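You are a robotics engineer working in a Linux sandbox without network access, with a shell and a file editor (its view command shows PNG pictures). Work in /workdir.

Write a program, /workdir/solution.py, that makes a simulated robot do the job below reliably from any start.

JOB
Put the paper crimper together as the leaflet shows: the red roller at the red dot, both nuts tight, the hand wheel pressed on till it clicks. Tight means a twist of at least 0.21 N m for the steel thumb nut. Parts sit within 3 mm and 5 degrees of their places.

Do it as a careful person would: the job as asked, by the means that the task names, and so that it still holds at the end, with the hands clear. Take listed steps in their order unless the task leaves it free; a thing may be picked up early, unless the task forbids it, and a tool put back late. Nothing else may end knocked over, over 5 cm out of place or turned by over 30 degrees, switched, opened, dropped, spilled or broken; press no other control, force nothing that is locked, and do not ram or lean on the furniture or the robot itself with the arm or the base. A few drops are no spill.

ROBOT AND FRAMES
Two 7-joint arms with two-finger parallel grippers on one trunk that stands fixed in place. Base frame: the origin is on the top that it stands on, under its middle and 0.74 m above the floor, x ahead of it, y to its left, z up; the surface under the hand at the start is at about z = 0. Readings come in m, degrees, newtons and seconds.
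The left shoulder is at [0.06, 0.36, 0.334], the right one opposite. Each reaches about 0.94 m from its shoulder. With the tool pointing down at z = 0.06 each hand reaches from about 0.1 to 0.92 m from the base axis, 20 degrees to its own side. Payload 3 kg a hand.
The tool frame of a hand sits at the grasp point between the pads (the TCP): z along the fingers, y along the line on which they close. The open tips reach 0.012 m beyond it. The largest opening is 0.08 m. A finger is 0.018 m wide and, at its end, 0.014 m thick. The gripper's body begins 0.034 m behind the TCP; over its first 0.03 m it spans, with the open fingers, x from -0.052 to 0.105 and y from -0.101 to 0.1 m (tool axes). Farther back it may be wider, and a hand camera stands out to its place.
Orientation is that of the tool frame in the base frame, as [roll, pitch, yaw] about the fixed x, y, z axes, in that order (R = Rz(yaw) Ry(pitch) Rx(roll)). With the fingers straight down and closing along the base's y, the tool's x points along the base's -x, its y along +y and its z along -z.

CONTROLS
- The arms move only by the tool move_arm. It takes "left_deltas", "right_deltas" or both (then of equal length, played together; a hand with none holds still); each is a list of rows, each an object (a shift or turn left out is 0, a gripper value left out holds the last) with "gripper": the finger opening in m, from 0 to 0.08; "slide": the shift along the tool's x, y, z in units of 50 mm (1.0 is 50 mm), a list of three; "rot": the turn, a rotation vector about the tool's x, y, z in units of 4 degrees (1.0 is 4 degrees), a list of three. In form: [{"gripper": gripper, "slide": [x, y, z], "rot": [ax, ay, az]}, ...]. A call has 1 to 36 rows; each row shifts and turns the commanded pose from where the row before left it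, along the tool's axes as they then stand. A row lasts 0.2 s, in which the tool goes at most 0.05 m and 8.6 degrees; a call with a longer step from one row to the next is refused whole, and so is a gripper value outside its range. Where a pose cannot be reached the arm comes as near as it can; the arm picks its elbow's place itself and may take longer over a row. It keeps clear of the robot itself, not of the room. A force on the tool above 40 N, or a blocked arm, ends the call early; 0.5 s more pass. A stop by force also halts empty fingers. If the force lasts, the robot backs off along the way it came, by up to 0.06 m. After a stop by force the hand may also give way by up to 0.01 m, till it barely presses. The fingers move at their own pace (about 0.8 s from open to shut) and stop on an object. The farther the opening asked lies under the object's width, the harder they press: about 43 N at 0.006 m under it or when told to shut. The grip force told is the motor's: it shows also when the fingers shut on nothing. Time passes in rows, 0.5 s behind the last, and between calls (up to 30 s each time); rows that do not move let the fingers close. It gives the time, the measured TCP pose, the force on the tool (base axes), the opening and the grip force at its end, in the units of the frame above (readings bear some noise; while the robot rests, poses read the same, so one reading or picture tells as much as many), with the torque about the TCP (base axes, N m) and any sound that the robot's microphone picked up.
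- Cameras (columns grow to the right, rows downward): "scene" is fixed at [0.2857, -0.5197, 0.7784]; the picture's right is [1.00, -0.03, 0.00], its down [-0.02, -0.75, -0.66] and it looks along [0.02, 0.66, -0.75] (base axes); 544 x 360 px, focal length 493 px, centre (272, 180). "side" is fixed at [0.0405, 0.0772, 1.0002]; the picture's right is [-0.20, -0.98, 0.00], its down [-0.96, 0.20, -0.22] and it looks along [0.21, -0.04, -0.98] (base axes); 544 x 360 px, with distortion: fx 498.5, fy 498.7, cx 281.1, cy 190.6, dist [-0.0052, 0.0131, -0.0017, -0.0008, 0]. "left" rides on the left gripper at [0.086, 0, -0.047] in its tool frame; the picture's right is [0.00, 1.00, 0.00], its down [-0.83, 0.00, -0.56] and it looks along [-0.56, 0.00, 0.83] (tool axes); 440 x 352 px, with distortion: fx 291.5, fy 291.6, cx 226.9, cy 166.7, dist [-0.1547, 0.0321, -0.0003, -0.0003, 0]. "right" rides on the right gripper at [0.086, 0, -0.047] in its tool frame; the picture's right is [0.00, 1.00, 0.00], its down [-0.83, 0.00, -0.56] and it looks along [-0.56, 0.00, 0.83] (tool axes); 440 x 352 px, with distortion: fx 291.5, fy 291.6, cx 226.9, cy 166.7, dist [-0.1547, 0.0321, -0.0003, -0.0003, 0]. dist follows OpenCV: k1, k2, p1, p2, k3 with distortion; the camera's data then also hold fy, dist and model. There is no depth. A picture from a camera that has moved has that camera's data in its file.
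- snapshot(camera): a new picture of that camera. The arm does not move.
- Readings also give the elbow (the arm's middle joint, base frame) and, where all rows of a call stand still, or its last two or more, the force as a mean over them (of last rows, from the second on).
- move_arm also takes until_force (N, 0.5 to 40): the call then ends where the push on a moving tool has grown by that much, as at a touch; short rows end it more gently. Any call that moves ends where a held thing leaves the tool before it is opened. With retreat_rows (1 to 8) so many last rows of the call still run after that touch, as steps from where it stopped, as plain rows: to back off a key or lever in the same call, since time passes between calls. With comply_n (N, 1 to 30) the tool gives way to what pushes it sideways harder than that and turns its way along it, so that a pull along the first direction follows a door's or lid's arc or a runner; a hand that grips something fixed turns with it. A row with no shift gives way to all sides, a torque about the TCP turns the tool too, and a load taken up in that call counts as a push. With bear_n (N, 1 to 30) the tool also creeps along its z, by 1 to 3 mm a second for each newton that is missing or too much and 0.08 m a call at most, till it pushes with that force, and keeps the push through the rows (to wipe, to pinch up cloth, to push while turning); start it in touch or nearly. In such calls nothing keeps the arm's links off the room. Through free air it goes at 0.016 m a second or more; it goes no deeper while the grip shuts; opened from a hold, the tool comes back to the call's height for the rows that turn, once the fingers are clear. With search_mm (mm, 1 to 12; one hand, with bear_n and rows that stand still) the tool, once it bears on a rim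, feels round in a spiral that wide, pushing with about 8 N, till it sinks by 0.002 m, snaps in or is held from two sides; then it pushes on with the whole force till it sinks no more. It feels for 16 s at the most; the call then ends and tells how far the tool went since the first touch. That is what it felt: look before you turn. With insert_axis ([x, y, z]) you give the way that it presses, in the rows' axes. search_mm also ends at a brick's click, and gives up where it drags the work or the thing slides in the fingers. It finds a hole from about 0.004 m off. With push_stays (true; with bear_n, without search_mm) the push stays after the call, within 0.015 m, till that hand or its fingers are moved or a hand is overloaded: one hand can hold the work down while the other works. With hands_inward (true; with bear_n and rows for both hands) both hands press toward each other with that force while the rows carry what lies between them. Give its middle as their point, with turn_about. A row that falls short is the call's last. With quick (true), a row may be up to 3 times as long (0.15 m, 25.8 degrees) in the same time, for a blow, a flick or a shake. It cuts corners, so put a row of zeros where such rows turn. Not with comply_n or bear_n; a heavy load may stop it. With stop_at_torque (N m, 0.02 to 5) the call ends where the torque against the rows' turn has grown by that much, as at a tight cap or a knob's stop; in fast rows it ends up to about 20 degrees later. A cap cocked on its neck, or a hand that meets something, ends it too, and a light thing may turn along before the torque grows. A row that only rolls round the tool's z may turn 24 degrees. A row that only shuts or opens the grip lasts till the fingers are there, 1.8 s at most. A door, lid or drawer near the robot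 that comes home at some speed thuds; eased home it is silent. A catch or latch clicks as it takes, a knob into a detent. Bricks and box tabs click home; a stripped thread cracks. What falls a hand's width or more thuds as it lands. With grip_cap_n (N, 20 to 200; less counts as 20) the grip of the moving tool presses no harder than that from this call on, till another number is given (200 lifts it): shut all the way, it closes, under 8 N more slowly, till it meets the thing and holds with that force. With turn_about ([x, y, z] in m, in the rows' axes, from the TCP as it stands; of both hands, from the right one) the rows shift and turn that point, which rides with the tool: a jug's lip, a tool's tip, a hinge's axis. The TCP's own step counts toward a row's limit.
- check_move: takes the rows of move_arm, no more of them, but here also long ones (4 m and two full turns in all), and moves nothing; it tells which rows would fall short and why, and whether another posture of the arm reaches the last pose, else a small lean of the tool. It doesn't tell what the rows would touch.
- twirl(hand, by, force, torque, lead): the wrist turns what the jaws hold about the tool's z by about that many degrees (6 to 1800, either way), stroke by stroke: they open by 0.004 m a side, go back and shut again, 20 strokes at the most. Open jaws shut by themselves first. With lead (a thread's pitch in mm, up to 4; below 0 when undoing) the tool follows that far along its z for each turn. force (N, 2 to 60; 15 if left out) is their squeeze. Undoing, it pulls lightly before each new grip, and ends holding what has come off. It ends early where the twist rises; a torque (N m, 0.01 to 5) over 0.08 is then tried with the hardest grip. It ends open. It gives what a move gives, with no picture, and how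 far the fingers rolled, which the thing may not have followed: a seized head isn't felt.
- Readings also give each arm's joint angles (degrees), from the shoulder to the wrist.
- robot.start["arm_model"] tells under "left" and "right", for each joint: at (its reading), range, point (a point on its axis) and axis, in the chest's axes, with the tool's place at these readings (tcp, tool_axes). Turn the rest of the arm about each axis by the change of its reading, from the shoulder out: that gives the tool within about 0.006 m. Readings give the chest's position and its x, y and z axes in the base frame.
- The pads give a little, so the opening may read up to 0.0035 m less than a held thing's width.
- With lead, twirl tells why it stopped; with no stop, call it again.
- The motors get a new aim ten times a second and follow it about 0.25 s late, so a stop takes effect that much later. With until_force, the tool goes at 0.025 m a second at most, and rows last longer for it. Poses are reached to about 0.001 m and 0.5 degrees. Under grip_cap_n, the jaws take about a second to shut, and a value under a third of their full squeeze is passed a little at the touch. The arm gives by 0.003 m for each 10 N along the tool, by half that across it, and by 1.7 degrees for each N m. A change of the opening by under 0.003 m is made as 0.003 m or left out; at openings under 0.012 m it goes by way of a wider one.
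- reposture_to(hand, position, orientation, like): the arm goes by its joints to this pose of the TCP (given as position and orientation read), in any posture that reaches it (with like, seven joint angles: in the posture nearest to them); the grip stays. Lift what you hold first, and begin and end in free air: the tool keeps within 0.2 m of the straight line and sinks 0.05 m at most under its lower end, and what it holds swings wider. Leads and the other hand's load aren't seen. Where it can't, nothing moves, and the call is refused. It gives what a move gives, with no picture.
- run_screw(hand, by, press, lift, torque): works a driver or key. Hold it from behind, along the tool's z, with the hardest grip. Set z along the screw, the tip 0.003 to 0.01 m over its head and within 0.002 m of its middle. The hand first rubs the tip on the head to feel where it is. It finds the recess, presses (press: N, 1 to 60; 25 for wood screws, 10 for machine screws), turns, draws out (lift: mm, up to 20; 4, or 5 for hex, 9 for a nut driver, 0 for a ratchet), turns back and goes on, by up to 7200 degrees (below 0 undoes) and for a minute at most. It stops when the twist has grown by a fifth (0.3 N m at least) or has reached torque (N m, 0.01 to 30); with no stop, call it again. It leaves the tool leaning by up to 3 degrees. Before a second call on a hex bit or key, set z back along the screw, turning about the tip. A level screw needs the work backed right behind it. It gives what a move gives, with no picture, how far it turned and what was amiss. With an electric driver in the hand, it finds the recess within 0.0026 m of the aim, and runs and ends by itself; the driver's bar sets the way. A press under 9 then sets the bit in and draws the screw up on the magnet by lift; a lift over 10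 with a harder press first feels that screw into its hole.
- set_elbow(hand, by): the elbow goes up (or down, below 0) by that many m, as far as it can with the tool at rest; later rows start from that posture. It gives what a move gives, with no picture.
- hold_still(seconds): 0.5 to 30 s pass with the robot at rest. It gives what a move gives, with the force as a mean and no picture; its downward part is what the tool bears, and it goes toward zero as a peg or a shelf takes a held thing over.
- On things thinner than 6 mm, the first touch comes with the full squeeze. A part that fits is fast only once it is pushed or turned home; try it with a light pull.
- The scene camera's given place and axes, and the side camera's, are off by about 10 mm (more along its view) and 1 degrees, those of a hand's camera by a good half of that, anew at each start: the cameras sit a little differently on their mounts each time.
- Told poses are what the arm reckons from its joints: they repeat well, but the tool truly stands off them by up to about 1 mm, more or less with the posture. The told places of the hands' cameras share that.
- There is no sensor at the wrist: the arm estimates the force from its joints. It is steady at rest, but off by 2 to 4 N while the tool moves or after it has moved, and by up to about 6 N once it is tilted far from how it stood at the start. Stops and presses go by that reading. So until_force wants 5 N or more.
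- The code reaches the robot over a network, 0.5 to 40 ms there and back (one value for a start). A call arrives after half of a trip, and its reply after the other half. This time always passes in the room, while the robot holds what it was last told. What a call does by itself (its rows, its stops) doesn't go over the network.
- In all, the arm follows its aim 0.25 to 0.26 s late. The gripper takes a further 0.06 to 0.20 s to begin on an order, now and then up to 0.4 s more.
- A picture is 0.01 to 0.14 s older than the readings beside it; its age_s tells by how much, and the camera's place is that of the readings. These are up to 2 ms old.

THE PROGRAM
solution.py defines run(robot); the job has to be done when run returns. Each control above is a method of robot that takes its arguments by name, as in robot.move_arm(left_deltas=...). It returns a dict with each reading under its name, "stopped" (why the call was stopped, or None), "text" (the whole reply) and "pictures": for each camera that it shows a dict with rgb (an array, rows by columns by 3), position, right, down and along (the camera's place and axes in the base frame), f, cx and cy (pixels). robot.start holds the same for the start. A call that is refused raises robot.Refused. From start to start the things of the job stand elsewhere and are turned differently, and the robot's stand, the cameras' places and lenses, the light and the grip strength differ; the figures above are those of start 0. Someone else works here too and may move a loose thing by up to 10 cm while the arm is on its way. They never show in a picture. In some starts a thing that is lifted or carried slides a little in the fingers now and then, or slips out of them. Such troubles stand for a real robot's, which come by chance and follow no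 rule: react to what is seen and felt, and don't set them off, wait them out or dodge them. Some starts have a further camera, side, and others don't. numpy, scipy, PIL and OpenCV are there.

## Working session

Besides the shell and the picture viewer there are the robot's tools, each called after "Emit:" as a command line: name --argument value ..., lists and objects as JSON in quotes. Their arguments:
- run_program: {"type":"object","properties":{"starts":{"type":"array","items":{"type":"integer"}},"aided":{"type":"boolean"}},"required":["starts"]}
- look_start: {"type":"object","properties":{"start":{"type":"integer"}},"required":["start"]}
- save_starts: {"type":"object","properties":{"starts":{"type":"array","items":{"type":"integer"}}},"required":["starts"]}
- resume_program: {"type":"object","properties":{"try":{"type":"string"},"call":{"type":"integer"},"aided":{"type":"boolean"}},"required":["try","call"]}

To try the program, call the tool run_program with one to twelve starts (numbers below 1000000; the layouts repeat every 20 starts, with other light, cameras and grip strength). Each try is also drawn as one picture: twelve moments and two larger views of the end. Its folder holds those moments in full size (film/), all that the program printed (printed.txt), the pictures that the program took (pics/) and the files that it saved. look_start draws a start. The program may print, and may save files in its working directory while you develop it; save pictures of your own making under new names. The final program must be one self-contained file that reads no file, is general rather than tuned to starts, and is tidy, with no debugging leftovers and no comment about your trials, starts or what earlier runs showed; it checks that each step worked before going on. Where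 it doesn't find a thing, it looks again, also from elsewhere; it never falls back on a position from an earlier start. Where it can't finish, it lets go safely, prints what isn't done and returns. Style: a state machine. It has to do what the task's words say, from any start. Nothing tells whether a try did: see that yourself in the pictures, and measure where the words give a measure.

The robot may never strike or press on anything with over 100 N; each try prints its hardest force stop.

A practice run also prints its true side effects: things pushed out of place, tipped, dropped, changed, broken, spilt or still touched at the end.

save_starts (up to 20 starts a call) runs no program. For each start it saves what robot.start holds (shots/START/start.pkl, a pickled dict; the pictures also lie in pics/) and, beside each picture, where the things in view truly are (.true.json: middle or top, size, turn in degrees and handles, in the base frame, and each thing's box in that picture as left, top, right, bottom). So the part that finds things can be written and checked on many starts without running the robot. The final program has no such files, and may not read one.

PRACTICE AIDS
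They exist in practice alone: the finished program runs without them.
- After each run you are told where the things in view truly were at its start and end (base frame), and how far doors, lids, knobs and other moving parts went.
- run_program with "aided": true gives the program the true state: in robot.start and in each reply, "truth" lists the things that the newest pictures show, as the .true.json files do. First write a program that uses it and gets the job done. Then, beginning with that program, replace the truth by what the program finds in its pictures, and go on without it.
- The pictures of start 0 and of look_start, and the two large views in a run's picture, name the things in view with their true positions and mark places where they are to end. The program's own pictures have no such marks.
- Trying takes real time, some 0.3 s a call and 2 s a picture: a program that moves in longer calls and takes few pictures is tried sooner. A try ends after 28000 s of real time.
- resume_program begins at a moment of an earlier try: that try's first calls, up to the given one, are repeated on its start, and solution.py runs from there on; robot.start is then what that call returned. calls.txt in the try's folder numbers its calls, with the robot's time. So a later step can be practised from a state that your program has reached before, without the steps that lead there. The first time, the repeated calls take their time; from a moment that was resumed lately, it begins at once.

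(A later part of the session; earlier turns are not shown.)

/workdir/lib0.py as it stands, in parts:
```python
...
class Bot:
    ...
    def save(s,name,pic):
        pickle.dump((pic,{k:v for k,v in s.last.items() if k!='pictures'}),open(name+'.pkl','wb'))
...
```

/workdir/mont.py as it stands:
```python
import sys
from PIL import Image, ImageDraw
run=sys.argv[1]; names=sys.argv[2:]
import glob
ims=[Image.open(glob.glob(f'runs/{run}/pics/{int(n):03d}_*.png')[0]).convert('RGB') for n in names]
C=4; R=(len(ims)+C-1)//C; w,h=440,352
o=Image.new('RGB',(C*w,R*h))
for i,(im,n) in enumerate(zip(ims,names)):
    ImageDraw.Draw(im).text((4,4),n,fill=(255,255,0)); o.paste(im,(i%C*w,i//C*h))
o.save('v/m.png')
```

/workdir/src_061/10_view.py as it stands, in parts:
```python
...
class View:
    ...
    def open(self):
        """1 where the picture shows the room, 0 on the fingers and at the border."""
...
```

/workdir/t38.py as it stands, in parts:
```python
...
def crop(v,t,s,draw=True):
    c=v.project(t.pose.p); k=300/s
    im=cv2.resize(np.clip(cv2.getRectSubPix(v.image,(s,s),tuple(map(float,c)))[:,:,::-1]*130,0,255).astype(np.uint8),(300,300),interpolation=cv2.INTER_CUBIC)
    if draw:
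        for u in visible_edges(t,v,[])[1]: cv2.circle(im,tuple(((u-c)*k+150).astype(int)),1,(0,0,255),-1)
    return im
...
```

View /workdir/runs/061_start123/film.png

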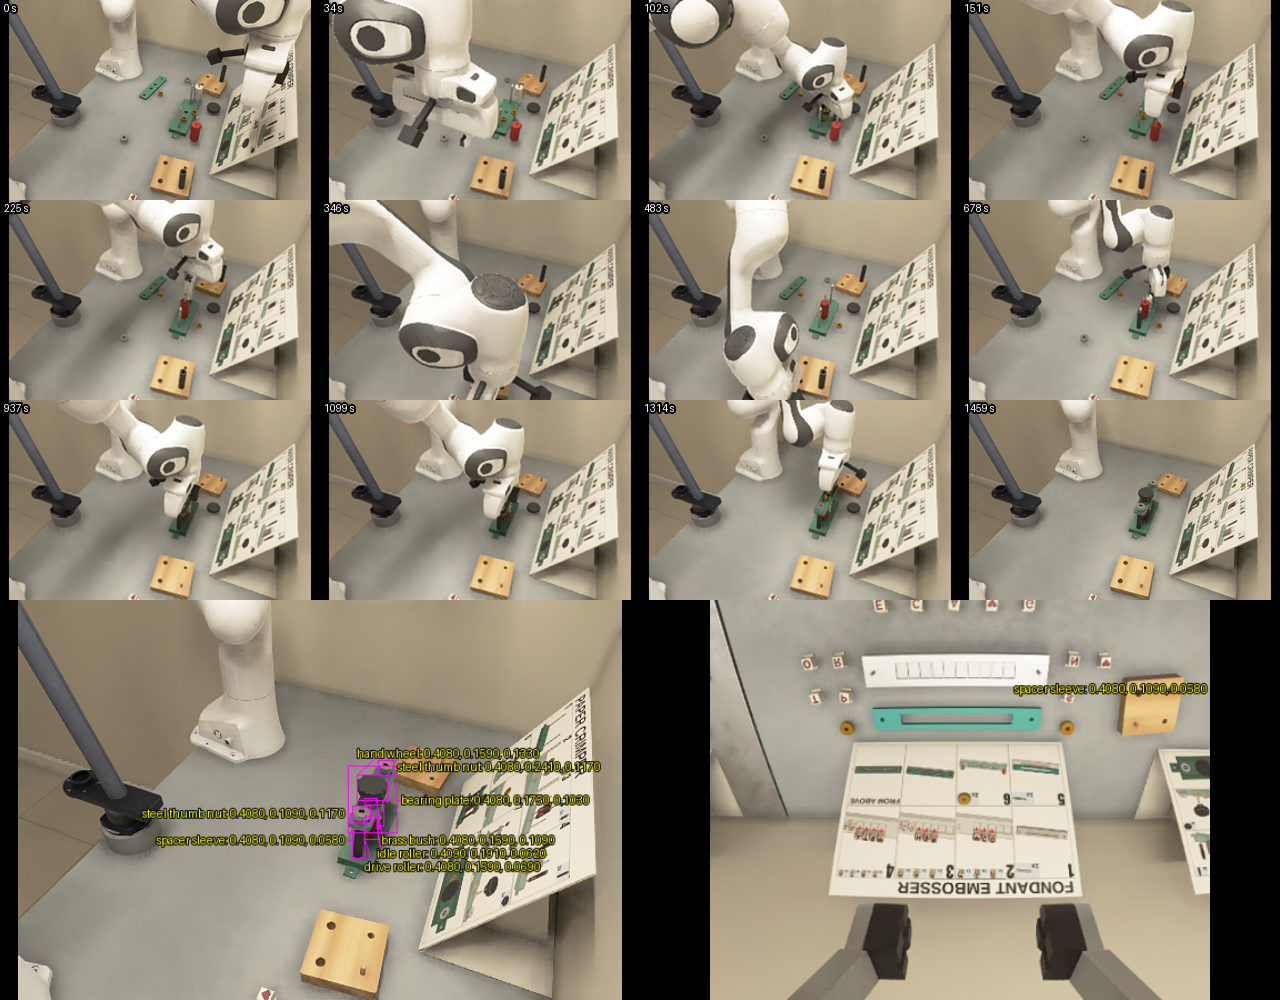

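```bash
cd /workdir && awk '$2>190 && $2<720' runs/061_start123/calls.txt | grep snapshot | awk '{printf "%s(%s) ", $1,$2}'; echo; ls runs/061_start123/pics | grep png | head -200 | tr '\n' ' '; sed -n 400,520p src/80_job*
```

```text
112(190.1) 117(196.9) 143(284.8) 146(287.7) 149(290.7) 153(297.1) 155(298.8) 157(300.4) 159(303.6) 161(305.1) 163(306.9) 165(310.0) 167(312.2) 169(314.3) 173(349.9) 179(357.7) 185(365.7) 190(378.3) 193(384.2) 203(395.5) 205(397.3) 207(398.8) 209(402.0) 211(403.6) 213(405.4) 215(408.5) 217(410.6) 219(412.8) 225(429.6) 228(435.4) 239(448.8) 241(450.5) 243(453.7) 245(456.6) 247(458.4) 250(473.0) 253(478.8) 264(492.3) 266(494.0) 268(497.2) 270(500.2) 272(501.9) 275(514.8) 278(520.6) 283(527.4) 299(558.6) 303(562.5) 307(566.4) 310(573.7) 313(576.0) 318(582.8) 328(604.0) 333(611.5) 336(613.9) 341(620.2) 351(639.1) 356(647.0) 359(649.4) 364(655.7) 373(677.7) 377(683.5) 382(694.9) 385(700.9) 
000_left.png 000_right.png 000_scene.png 000_side.png 010_left.png 013_left.png 015_left.png 018_left.png 020_left.png 026_right.png 028_right.png 031_right.png 033_right.png 035_right.png 038_right.png 040_right.png 043_right.png 045_right.png 049_right.png 053_right.png 070_right.png 075_right.png 079_right.png 093_right.png 098_right.png 104_right.png 107_right.png 113_right.png 125_right.png 130_right.png 133_right.png 139_right.png 170_right.png 173_right.png 176_right.png 181_right.png 183_right.png 185_right.png 187_right.png 189_right.png 191_right.png 193_right.png 196_right.png 198_right.png 203_right.png 209_right.png 216_right.png 221_right.png 224_right.png 235_right.png 237_right.png 239_right.png 241_right.png 243_right.png 245_right.png 248_right.png 250_right.png 252_right.png 258_left.png 262_left.png 273_left.png 275_left.png 277_left.png 279_left.png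 282_left.png 285_left.png 288_left.png 300_left.png 302_left.png 304_left.png 306_left.png 308_left.png 312_left.png 315_left.png 320_left.png 337_left.png 341_left.png 345_left.png 349_left.png 352_left.png 357_left.png 368_left.png 373_left.png 376_left.png 381_left.png 392_left.png 397_left.png 400_left.png 405_left.png 415_left.png 419_left.png 424_left.png 427_left.png 445_left.png 451_left.png 458_left.png 467_right.png 470_right.png 495_right.png 501_right.png 504_right.png 518_right.png 523_right.png 527_right.png 541_right.png 546_right.png 549_right.png 590_right.png 601_left.png 604_left.png 620_left.png 681_left.png 687_left.png 693_left.png 699_left.png 704_left.png 707_left.png 722_left.png         """Frees the hand, laying aside what it holds, and has the bench looked at again."""
        arm, bench = self.arm, self.bench
        if self.held and self.still_holding():
            thing, pick = self.held_now(), self.plan.pick
            if flat(arm.tool.p - pick.tool.p) < 0.01 and arm.tool.apart(pick.tool)[1] < 3 and not arm.shuns(pick.tool):
                arm.failed.append(pick.tool)
                self.errand = Errand(replace(self.plan, put=pick))
                return self.lay
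            tilt = angle_between(pick.thing.axis, Z) if thing.shape.is_round else 0.0
            put = first(best_stance(arm, Goals(goals).candidates(self.hold, bench.around()))
                        for goals in (table_goals(bench, thing, [(tilt, 0.0)]), [(pick.thing, 0.0)]))
            if put is None:
                return self.give_up
            self.errand = Errand(replace(self.plan, put=put))
            return self.carry
        self.held = None
        if arm.tool.p[2] < TRAVEL_LEVEL:
            arm.grip(max(arm.opening, self.plan.pick.opening if self.errand else 0.0))
            arm.feel(arm.aim.shifted(0.04 * Z), 5 * MM, until_force=BUMP)
        return self.survey if bench.base else self.begin

    def give_up(self):
        """Sets down what is in the hand, as softly as can be."""
        arm = self.arm
        try:
            if self.held and self.still_holding():
                arm.feel(arm.aim.shifted(-self.held_now().foot * Z), 4 * MM, until_force=TOUCH)
                self.back_off(self.let_go())
        except self.troubles as trouble:
            print(f"give_up: {trouble}")
        return self.finish

    def finish(self):
        """Takes the hands away and tells how the job stands."""
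        for arm in (self.arm, self.arm.twin):
            try:
                self.park(arm)
            except self.troubles as trouble:
                print(f"finish: {trouble}")
        missing = [seat.label for seat in SEATS if not (self.bench.base and self.bench.occupant(seat))]
        print(f"Not done: {', '.join(missing)}." if missing else "The crimper is put together.")
        for doubt in self.doubts.values():
            print(f"Not confirmed: {doubt}.")
        return None


def run(robot):
    Job(robot).run()
```

```bash
cd /workdir && python mont.py 061_start123 130 133 139 170 173 176 203 209 216 221 224 258 262 285 288 320 && python -c "
from PIL import Image
im=Image.open('v/m.png'); print(im.size)"
```

```text
(1760, 1408)
```

View /workdir/v/m.png

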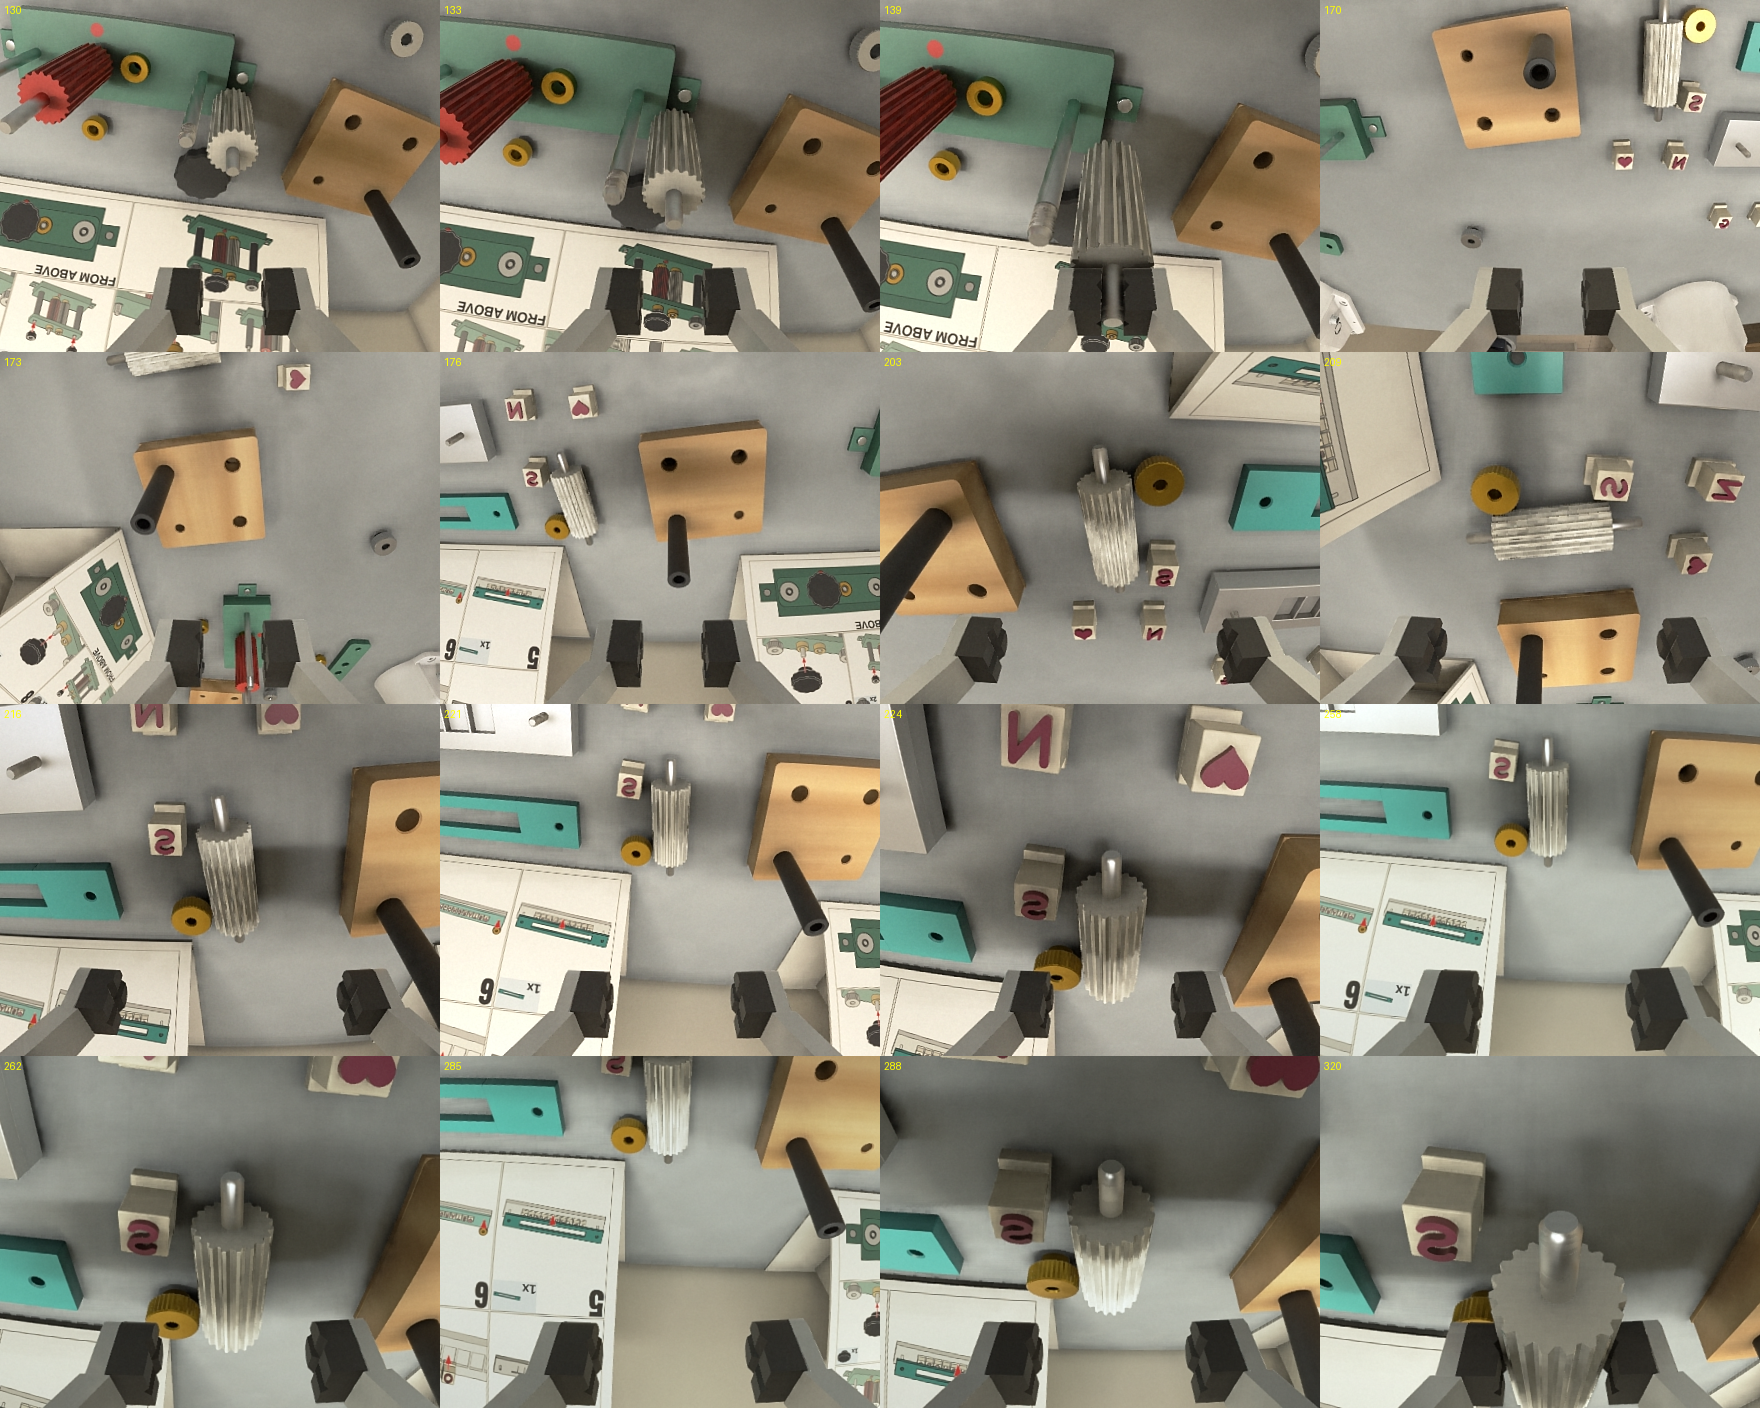

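```bash
cd /workdir && ls runs/061_start123/film; sed -n 108,150p runs/061_start123/calls.txt; python - <<'E'
from PIL import Image, ImageDraw
o=Image.new('RGB',(4*450,3*330))
for i,s in enumerate(range(112,124)):
    im=Image.open(f'runs/061_start{s}/film.png').convert('RGB')
    w,h=im.size
    c=im.crop((0,600,640,1000)).resize((450,281))
    ImageDraw.Draw(c).text((4,4),str(s),fill=(255,255,0))
    o.paste(c,(i%4*450,i//4*330))
o.save('v/ends.png')
E
```

```text
00_0s.png
01_34s.png
02_102s.png
03_151s.png
04_225s.png
05_346s.png
06_483s.png
07_678s.png
08_937s.png
09_1099s.png
10_1314s.png
11_1459s.png
108 187.6 s move_arm
109 187.6 s snapshot
110 187.8 s check_move
111 190.1 s move_arm
112 190.1 s snapshot
113 191.4 s move_arm
114 193.6 s move_arm
115 194.7 s move_arm
116 196.9 s move_arm
117 196.9 s snapshot
118 197.5 s check_move
119 199.0 s move_arm
120 201.2 s reposture_to
121 201.3 s check_move
122 204.1 s move_arm
123 205.4 s move_arm
124 208.1 s move_arm
125 225.2 s move_arm
126 226.3 s move_arm
127 243.5 s move_arm
128 244.5 s move_arm
129 261.7 s move_arm
130 262.8 s move_arm
131 263.0 s check_move
132 264.3 s move_arm
133 266.2 s reposture_to
134 266.2 s check_move
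135 272.5 s move_arm
136 274.5 s move_arm
137 275.4 s move_arm
138 278.5 s move_arm
139 278.8 s check_move
140 279.8 s move_arm
141 284.7 s reposture_to
142 284.7 s check_move
143 284.8 s snapshot
144 287.6 s reposture_to
145 287.7 s check_move
146 287.7 s snapshot
147 290.7 s reposture_to
148 290.7 s check_move
149 290.7 s snapshot
150 294.6 s reposture_to
```

View /workdir/v/ends.png

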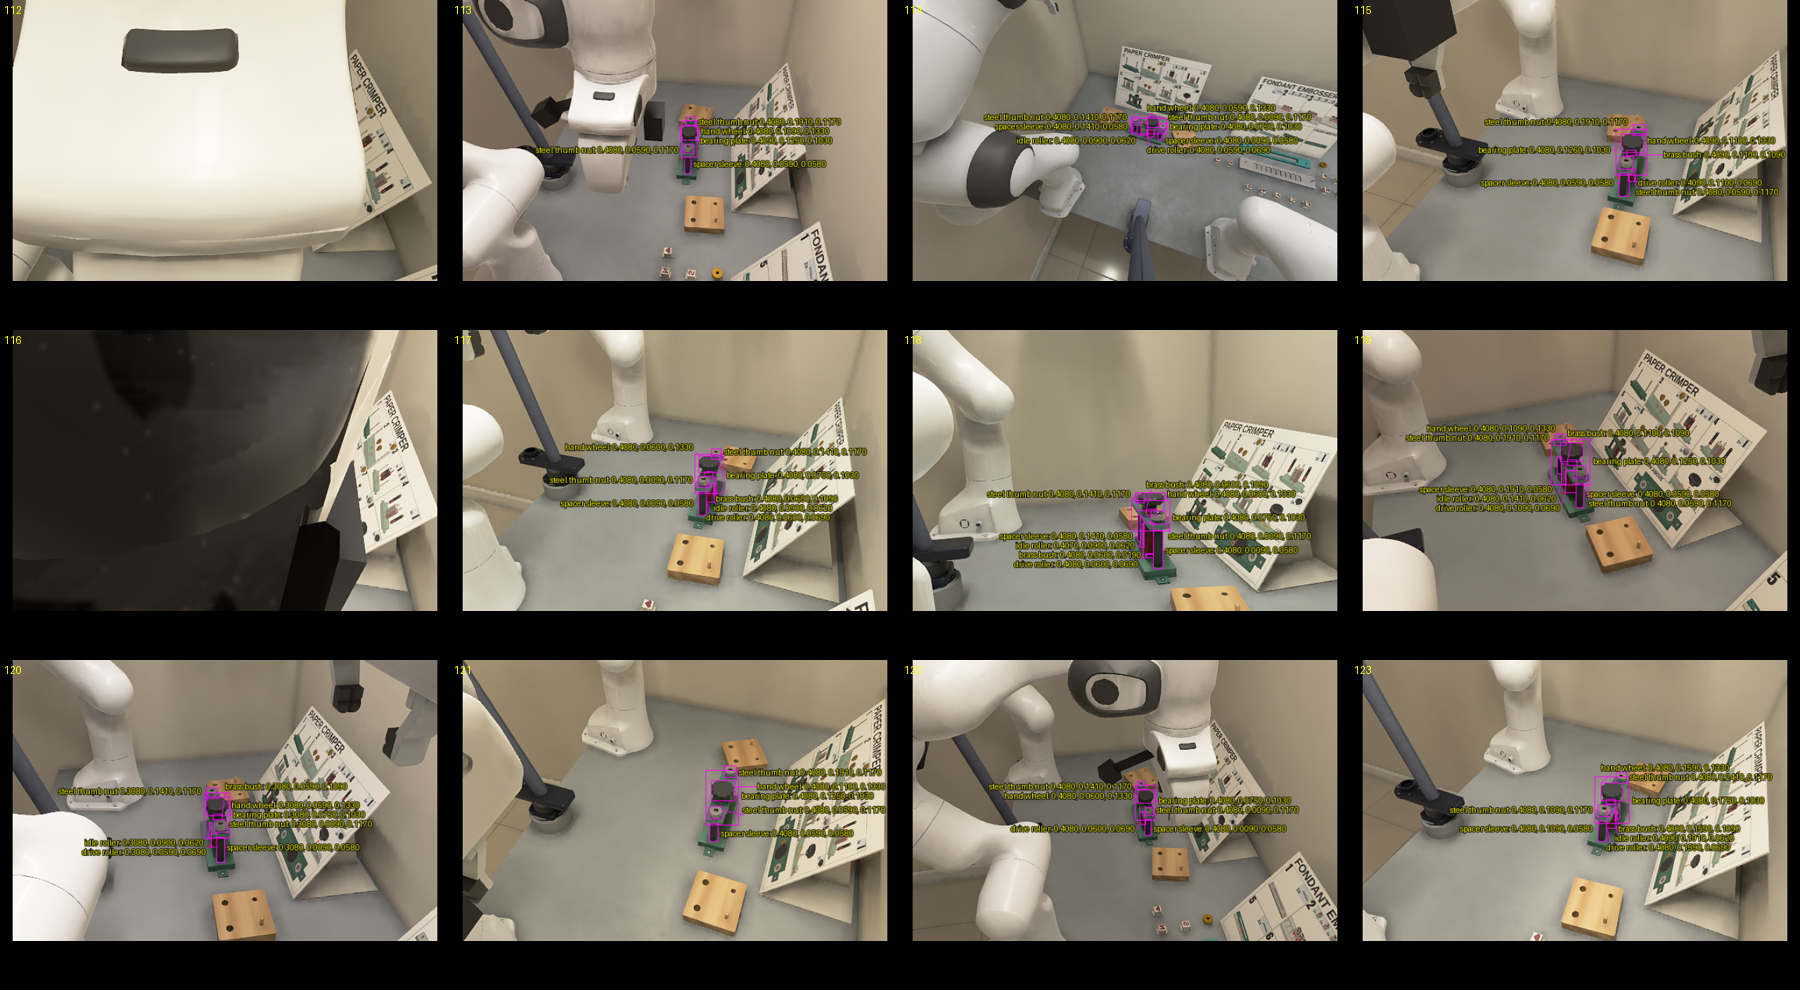

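```bash
cd /workdir && python - <<'E'
from PIL import Image
a=Image.open('runs/061_start123/film/04_225s.png').convert('RGB'); print(a.size)
w,h=a.size
c=a.crop((int(w*.45),int(h*.25),int(w*.8),int(h*.8))); c=c.resize((c.width*4,c.height*4),Image.LANCZOS)
b=Image.open('runs/061_start123/pics/139_right.png').convert('RGB').resize((880,704),Image.LANCZOS)
o=Image.new('RGB',(c.width+880,max(c.height,704))); o.paste(c,(0,0)); o.paste(b,(c.width,0)); o.save('v/m.png')
E
cat src/00_head* | head -60
```

```text
(640, 400)
"""Assembles the paper crimper that the leaflet shows."""

import itertools
import math
from dataclasses import dataclass, replace
from functools import cache, cached_property, reduce

import cv2
import numpy as np
from scipy import ndimage
from scipy.spatial import cKDTree
from scipy.spatial.distance import cdist
from scipy.spatial.transform import Rotation

MM = 0.001
X, Y, Z = np.eye(3)
DOWN = np.diag([-1.0, 1.0, -1.0])


def unit(v):
    return v / np.maximum(np.linalg.norm(v, axis=-1, keepdims=True), 1e-12)


def turn(rotvec):
    """The rotation matrix of a rotation vector in radians."""
    return cv2.Rodrigues(np.asarray(rotvec, float))[0]


def about(axis, degrees):
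    return turn(np.asarray(axis) * math.radians(degrees))


def rotvec_of(R):
    cosine = (R.trace() - 1) / 2
    if cosine < -0.9:
        return Rotation.from_matrix(R).as_rotvec()
    skew = np.array([R[2, 1] - R[1, 2], R[0, 2] - R[2, 0], R[1, 0] - R[0, 1]]) / 2
    sine = math.hypot(*skew)
    return skew * (math.atan2(sine, cosine) / max(sine, 1e-12))


def heading(degrees):
    return np.array([math.cos(math.radians(degrees)), math.sin(math.radians(degrees)), 0.0])


def bearing(v):
    return math.degrees(math.atan2(v[1], v[0]))


def wrap(degrees):
    return (degrees + 180.0) % 360.0 - 180.0


def roll_pitch_yaw(R):
    yaw = bearing(R[:, 0])
    rest = about(Z, -yaw) @ R
    return [bearing((rest[1, 1], -rest[1, 2])), bearing((rest[0, 0], -rest[2, 0])), yaw]


def angle_between(a, b):
[ctx8] commanded position persists between calls: Arm.take's correction winds up while gripping something fixed -> use Arm.roll there.
[ctx9] agreement balanced for small parts; stages() keeps swings at travel level (controller takes its own path if joint line sinks >5cm); drops.py = practice drops
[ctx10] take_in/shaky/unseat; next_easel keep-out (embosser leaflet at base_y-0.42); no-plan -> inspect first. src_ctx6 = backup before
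```

View /workdir/v/m.png

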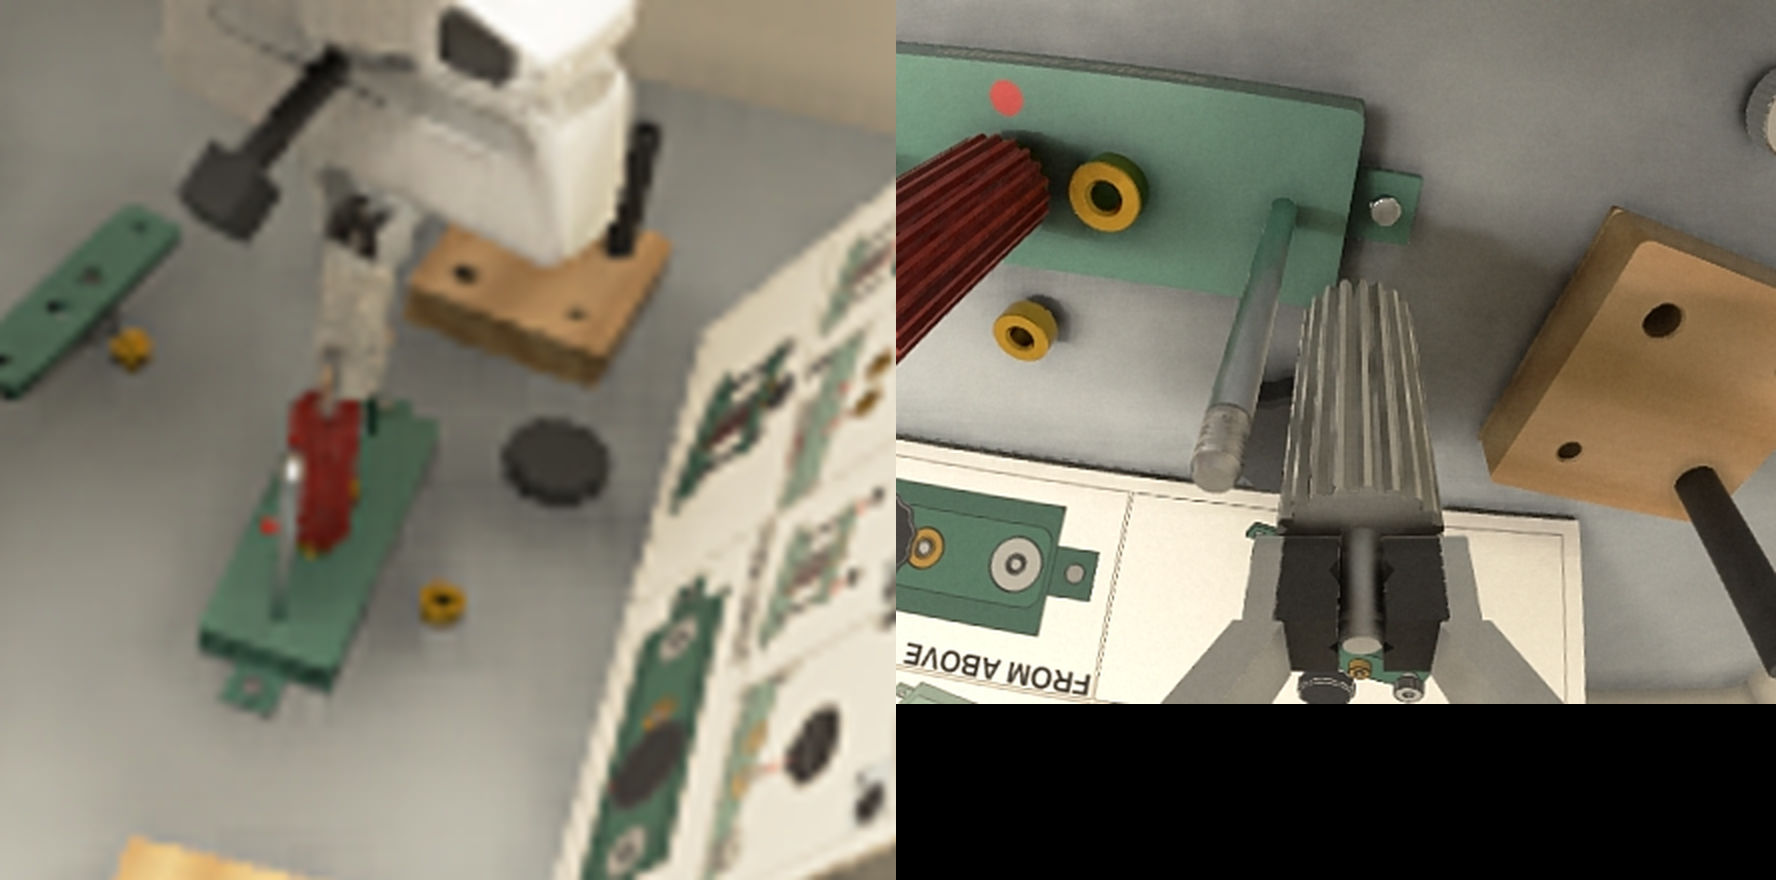

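```bash
cd /workdir && cat lg.sh; cat dev.py | head -120; ls runs | tail -70 | tr '\n' ' '
```

```text
#!/bin/sh
# short log of a run
grep -v "^\[[0-9]*s c[0-9]*\]      " runs/$1/log.txt | grep -v "\] \(choose\|approach\|grasp\|carry\|insert\|release\|verify\|recover\|lay\)$" | sed 's/  */ /g; s/\[ /[/g; s/ t0 / /g; s/\([0-9]\)\. /\1 /g; s/\.\]/]/g' | cut -c1-${2:-170}


# ================================================================ development hooks
import pickle, time, os, traceback
np.set_printoptions(precision=1, suppress=True, linewidth=200)
LOG=open('log.txt','w'); T0=time.time(); VIEWS=[]; CUR={'state':'','truth':None,'n':0}
def log(*a): print(f'[{time.time()-T0:.0f}s c{CUR["n"]}]',*a,file=LOG,flush=True)
TN={BUSH:'brass bush',NUT:'steel thumb nut',WHEEL:'hand wheel',SLEEVE:'spacer sleeve',DRIVE:'drive roller',IDLER:'idle roller',PLATE:'bearing plate',BLOCK:'parts block'}
def desc(t): return f"{t.shape.name}{t.pose.p*1e3} t{t.tilt:.0f} s{t.score:.2f}"
def true_of(t):
    c=[x for x in (CUR['truth'] or []) if x['name']==TN.get(t.shape)]
    return min(c,key=lambda x:np.linalg.norm(x['centre']-t.pose.p)) if c else None
LIMIT=1200; P0=time.process_time()
def watch():
    if time.process_time()-P0>LIMIT: log('WATCHDOG'); raise RuntimeError('watchdog')
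_plan_move=plan_move
def plan_move(*a,**k):
    watch(); return _plan_move(*a,**k)
class Spy:
    def __init__(s,r): s.r=r; s.start=r.start; s.Refused=r.Refused
    def __getattr__(s,n):
        def f(**k):
            CUR['n']+=1; watch()
            try: r=getattr(s.r,n)(**k)
            except s.r.Refused as e: log('   REFUSED',n,e); raise
            if n=='snapshot': CUR['truth']=r.get('truth'); CUR['pic']=r['pictures'][k['camera']]
            elif n=='check_move':
                if any('fall short' in q for q in r): log('   check',r['text'][:200])
            else:
                h=k.get('hand') or ('left' if 'left_deltas' in k else 'right')
                o={a:b for a,b in k.items() if a in('until_force','search_mm','stop_at_torque','torque')}
                log('    ',n[:5],h[0],np.array(r[h+'_position'])*1e3,'w%.1f'%(r[h+'_gripper_width']*1e3),'F',r[h+'_force'],o or '',(r.get('stopped') or '')[:110].replace('stopped in ',''),r.get('heard') or '',r.get('fingers rolled') or '')
            return r
        return f
_look=Arm.look
def look(self):
    v=_look(self); j=CUR['job']
    VIEWS.append(dict(tag=CUR['state'],truth=CUR['truth'],hand=self.name,pic=dict(CUR['pic'],rgb=np.asarray(CUR['pic']['rgb'],np.uint8)),p=self.tool.p,R=self.tool.R,w=self.opening,q=self.q,n=CUR['n'],
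        err=self.mount.error,grey=self.mount.grey,things=[(t.shape.name,t.pose.p,t.pose.R,t.fixed) for t in j.bench.things],
        held=j.held and (j.held.shape.name,j.hold.pose.p,j.hold.pose.R)))
    return v
Arm.look=look
_check=Bench.check
def check(self,views):
    before={t:t.pose for t in self.things}; g=_check(self,views)
    for t in g:
        x=true_of(t); log('  GONE',desc(t),x and (x['centre'],x['tilt']))
    return g
Bench.check=check
def snap_state(j):
    b=j.bench
    return dict(things=[(t.shape.name,t.pose.p,t.pose.R,t.fixed,t.score,t.inspected) for t in b.things],clutter=b.clutter,walls=b.walls,dot=b.dot_seen,arm=j.arm.name,n=CUR['n'],
      mounts={a.name:(a.mount.error,a.mount.grey) for a in (j.left,j.right)},failed={a.name:[(p.p,p.R) for p in a.failed] for a in (j.left,j.right)})
STATES=[]; COUNT={}
def wrap_state(name):
    f=getattr(Job,name)
    def g(self):
        CUR['state']=name; CUR['job']=self; log(name); t=time.time()
        if name=='choose': STATES.append(snap_state(self))
        if name==globals().get('STOP_AT'): return None
        COUNT[name]=COUNT.get(name,0)+1
        if globals().get('FAULTS',{}).get(name)==COUNT[name]:
            if name=='press': self.back_off(self.let_go())
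            log('  INJECTED'); raise Setback('injected')
        try: r=f(self)
        except Setback as e: log('  SETBACK',e); raise
        if name in('begin','survey','inspect'):
            log('  walls',self.bench.walls*1e3,'dot',self.bench.dot_seen,'base',self.bench.base.pose.p*1e3,'%.1f'%bearing(self.bench.base.pose.R[:,0]),'; '.join(desc(t) for t in self.bench.loose()))
        if name=='choose' and r!=self.finish and self.errand:
            p=self.plan; yp=lambda s:f"yaw{bearing(np.cross(Z,s.tool.R[:,1])*-1):.0f} pit{math.degrees(math.asin(np.clip(-s.tool.R[2,0],-1,1))):.0f} o{s.opening*1e3:.0f} c{s.cost:.1f}"
            log(f"  PLAN {time.time()-t:.0f}s",p.arm.name,desc(p.thing),'->',self.errand.seat and (self.errand.seat.label,self.errand.seat.x) or f"table{p.put.thing.p*1e3} t{angle_between(p.put.thing.axis,Z):.0f}",f"cost {p.cost:.1f} hold",p.hold.pose.p*1e3,'|',yp(p.pick),'|',yp(p.put))
        if name=='approach' and (x:=true_of(self.plan.thing)): log('  err',(self.plan.thing.pose.p-x['centre'])*1e3)
        if name=='carry' and globals().get('SLID'):
            v=self.arm.look(); x=true_of(self.held)
            if x: log('  slid',(x['centre']-self.held.pose.p)@self.arm.tool.R*1e3,'tilt',x['tilt'],'%.1f'%self.held.tilt)
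        if name=='insert' and self.held: log('  over seat',(self.held.pose.p-self.plan.put.thing.p)*1e3)
        if name=='verify' and (x:=true_of(self.plan.thing)): log('  true seat',(x['centre']-self.plan.thing.pose.p)*1e3,x['tilt'])
        return r
    g.__name__=name; setattr(Job,name,g)
for n in 'begin survey inspect choose approach grasp carry lay insert screw tighten press release verify recover give_up finish'.split(): wrap_state(n)
_seating=seating
def seating(thing,views,others):
    r=_seating(thing,views,others)
    if CUR['state']!='survey' or (r<.3)==(thing in others): log('  seating %.2f'%r,desc(thing),len(views))
    return r
_tw=Job.twists
def twists(self):
    for r in _tw(self): log('  twist %.2f'%r); yield r
Job.twists=twists
_sag=sag
def sag(t,v):
    r=_sag(t,v); x=true_of(t); log('  sag %.1f'%(r*1e3),x and (x['centre']-t.pose.p)*1e3); return r
SHAPES={s.name:s for s in (BASE,PLATE,BLOCK,LEAFLET,BUSH,NUT,WHEEL,SLEEVE,DRIVE,IDLER,PEG)}
def restore(j,st):
    b=j.bench; b.things=[Thing(SHAPES[n],Pose(p,R),f,s,i) for n,p,R,f,s,i in st['things']]; b.base=b.things[0]
    b.clutter,b.walls,b.dot_seen=st['clutter'],st['walls'],st['dot']; j.arm=getattr(j,st['arm'])
    L=[t for t in b.things if t.shape is LEAFLET]
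    if len(L)<2: L.append(next_easel(L[0],b.base)); b.things.append(L[1])
    b.backdrop=Surroundings(np.vstack([t.skin for t in L]),b.walls)
    for a in (j.left,j.right):
        a.mount.correct(st['mounts'][a.name][0]); a.mount.grey=st['mounts'][a.name][1]; a.failed=[Pose(*x) for x in st['failed'][a.name]]
def run(robot):
    import builtins; out=[]
    global print
    try:
        if globals().get('RESUME'):
            st=[s for s in pickle.load(open(f'/workdir/runs/{RESUME[0]}/states.pkl','rb')) if s['n']==RESUME[1]][0]
            s0=pickle.load(open('/workdir/shots/0/start.pkl','rb')); robot.start=dict(s0,**robot.hold_still(seconds=0.5)); CUR['n']=RESUME[1]+1
            j=Job(Spy(robot)); restore(j,st); j.begin=j.choose
            if len(RESUME)>2:
                b=j.bench; b.things.remove(min(b.loose(),key=lambda t:np.linalg.norm(t.pose.p[:2]*1e3-RESUME[2]))); j.begin=j.survey
        else: j=Job(Spy(robot))
        j.run()
    finally:
        pickle.dump(VIEWS,open('views.pkl','wb')); pickle.dump(STATES,open('states.pkl','wb')); log('END cpu %.0f'%(time.process_time()-P0))
047_start61 047_start62 047_start63 047_start64 047_start65 047_start67 047_start68 047_start71 047_start86 047_start90 047_start95 048_start95 049_start200 049_start201 049_start202 049_start203 049_start206 049_start209 049_start212 049_start213 049_start214 049_start216 049_start217 049_start219 050_start212 051_start212 052_start212 053_start100 053_start101 053_start102 053_start103 053_start104 053_start105 053_start106 053_start107 053_start108 053_start109 053_start110 053_start111 054_start105 055_start105 056_start105 057_start105 058_start105 059_start102 059_start105 059_start107 059_start109 059_start44 059_start53 060_start102 060_start105 060_start106 060_start107 060_start109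 060_start27 060_start32 060_start47 061_start112 061_start113 061_start114 061_start115 061_start116 061_start117 061_start118 061_start119 061_start120 061_start121 061_start122 061_start123 
```

```bash
cd /workdir && grep -n "slack" src/*.py | head; grep -n "class Seat" -A45 src/*.py | head -120; grep -n "def feel" -A32 src/*.py; grep -n "^def descend" -A28 src/*.py; grep -n "IDLER = \|DRIVE = " -A4 src/*.py
```

```text
src/70_bench.py:9:    A part that has to be fastened first comes to rest higher by slack.
src/70_bench.py:16:    slack: float = 0.0
src/70_bench.py:67:        return seat.slack > 0 and upright(thing) and flat(offset) < 4 * MM and abs(offset[2]) < (seat.slack + 4) * MM
src/70_bench.py:123:                      for rise in np.linspace(0, seat.slack, 1 + int(seat.slack / 3))]
src/70_bench.py:127:            part.fixed = not seat.slack and (part.score > SURE or not part.shape.is_small)
src/70_bench.py:128:            part.inspected = seat.slack > 0
src/75_errands.py:14:    pose = bench.seated(seat).pose.shifted(seat.slack * MM * Z)
src/80_job.py:318:        entry = standing[level_gaps(standing, part.skin) < 3 * MM, 2].max() - part.foot - seat.slack * MM
src/70_bench.py:6:class Seat:
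src/70_bench.py-7-    """The place of a part in the crimper: x along the base and the height of its middle, in mm.
src/70_bench.py-8-
src/70_bench.py-9-    A part that has to be fastened first comes to rest higher by slack.
src/70_bench.py-10-    """
src/70_bench.py-11-
src/70_bench.py-12-    label: str
src/70_bench.py-13-    shape: Shape
src/70_bench.py-14-    x: float
src/70_bench.py-15-    height: float
src/70_bench.py-16-    slack: float = 0.0
src/70_bench.py-17-
src/70_bench.py-18-
src/70_bench.py-19-# The leaflet's steps in their order; within a step the order is free.
src/70_bench.py-20-STEPS = [[Seat("lower bush", BUSH, x, 19) for x in (-15.5, 15.5)],
src/70_bench.py-21-         [Seat("red roller", DRIVE, -15.5, 69)],
src/70_bench.py-22-         [Seat("idle roller", IDLER, 15.5, 62)],
src/70_bench.py-23-         [Seat("sleeve", SLEEVE, x, 58) for x in (-66, 66)],
src/70_bench.py-24-         [Seat("plate", PLATE, 0, 103)],
src/70_bench.py-25-         [Seat("upper bush", BUSH, x, 109) for x in (-15.5, 15.5)],
src/70_bench.py-26-         [Seat("thumb nut", NUT, x, 117, 7.3) for x in (-66, 66)],
src/70_bench.py-27-         [Seat("hand wheel", WHEEL, -15.5, 132.9, 1.2)]]
src/70_bench.py-28-SEATS = [seat for step in STEPS for seat in step]
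src/70_bench.py-29-
src/70_bench.py-30-
src/70_bench.py-31-class Bench:
src/70_bench.py-32-    """The things on the bench, as far as the pictures have shown them."""
src/70_bench.py-33-
src/70_bench.py-34-    def __init__(self):
src/70_bench.py-35-        self.things = []
src/70_bench.py-36-        self.base = None
src/70_bench.py-37-        self.dot_seen = False
src/70_bench.py-38-        self.clutter = NO_POINTS
src/70_bench.py-39-        self.walls = np.array(NEAREST_WALLS)
src/70_bench.py-40-        self.backdrop = None
src/70_bench.py-41-        self.refuted = []
src/70_bench.py-42-
src/70_bench.py-43-    def others(self, *left_out):
src/70_bench.py-44-        return [thing for thing in self.things if thing not in left_out]
src/70_bench.py-45-
src/70_bench.py-46-    def loose(self, shape=None):
src/70_bench.py-47-        return [thing for thing in self.things
src/70_bench.py-48-                if thing.shape in KIT and not thing.fixed and shape in (None, thing.shape)]
src/70_bench.py-49-
src/70_bench.py-50-    def around(self, things=None):
src/70_bench.py-51-        skins = [thing.skin for thing in (self.things if things is None else things)]
src/45_arm.py:52:    def feel(self, goal, stride, sweep=8.0, **options):
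src/45_arm.py-53-        """Goes toward the goal till something stops the hand; tells whether something did."""
src/45_arm.py-54-        rows = self.rows(goal, stride, sweep)
src/45_arm.py-55-        for first in range(0, len(rows), 34):
src/45_arm.py-56-            self.play(rows[first:first + 34] + [{}] * (first + 34 >= len(rows)), goal, **options)
src/45_arm.py-57-            if self.stopped:
src/45_arm.py-58-                return True
src/45_arm.py-59-        return False
src/45_arm.py-60-
src/45_arm.py-61-    def move(self, goal, stride=0.045, **options):
src/45_arm.py-62-        """Goes to the goal, which must be free."""
src/45_arm.py-63-        if self.feel(goal, stride, **options) or self.tool.apart(goal)[0] > 6 * MM:
src/45_arm.py-64-            raise Setback(f"the {self.name} hand did not arrive ({self.stopped or 'it fell short'})")
src/45_arm.py-65-
src/45_arm.py-66-    def rise(self, height):
src/45_arm.py-67-        """Goes straight up from among things, gently."""
src/45_arm.py-68-        if self.feel(self.aim.shifted(height * Z), 4 * MM, until_force=BUMP):
src/45_arm.py-69-            raise Setback(f"the {self.name} hand does not get up ({self.stopped})")
src/45_arm.py-70-
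src/45_arm.py-71-    def roll(self, angle, step):
src/45_arm.py-72-        """Turns the hand about its own axis. Its place is not corrected, so it may be holding something fixed."""
src/45_arm.py-73-        count = 1 + int(abs(angle) / step)
src/45_arm.py-74-        rows = [{"rot": [0.0, 0.0, angle / count / 4]}] * count
src/45_arm.py-75-        self.play([*rows, {}], Pose(self.aim.p, self.aim.R @ about(Z, angle)))
src/45_arm.py-76-
src/45_arm.py-77-    def grip(self, opening):
src/45_arm.py-78-        self.play([{"gripper": float(np.clip(opening, 0.0, 0.08))}], self.aim, grip_cap_n=200)
src/45_arm.py-79-
src/45_arm.py-80-    def twirl(self, turns, pitch, torque, opening):
src/45_arm.py-81-        """Screws on what is between the jaws, then opens them and rolls the wrist back to where it was.
src/45_arm.py-82-
src/45_arm.py-83-        Gives the turns made, and whether something stopped them.
src/45_arm.py-84-        """
src/60_travel.py:77:def descend(arm, stance, height):
src/60_travel.py-78-    """Comes straight down to that height over a stance, if the controller can follow and nothing is in the way."""
src/60_travel.py-79-    goal = stance.tool.shifted(height * Z)
src/60_travel.py-80-    if not arm.can_reach(stance.tool) or arm.tool.p[2] > goal.p[2] and arm.feel(goal, 0.03, until_force=BUMP):
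src/60_travel.py-81-        arm.failed.append(stance.tool)
src/60_travel.py-82-        raise Setback(f"the {arm.name} hand does not get down ({arm.stopped or 'it would fall short'})")
src/15_shapes.py:165:DRIVE = lathe("red roller", "red", [(20, 4), (70, 15), (34, 4)], tilts=(0, 90, 180), roughness=1.0)
src/15_shapes.py:166:IDLER = lathe("idle roller", "grey", [(20, 4), (70, 15), (20, 4)], tilts=(0, 90), roughness=1.0)
src/15_shapes.py-167-SHAFT = 20 * MM         # how far a roller's shaft goes into a hole
src/15_shapes.py-168-PEG = lathe("peg", "grey", [(18, 4)])
src/15_shapes.py-169-KIT = {PLATE: 1, DRIVE: 1, SLEEVE: 2, WHEEL: 1, IDLER: 1, BUSH: 4, NUT: 2}
src/15_shapes.py-170-
```

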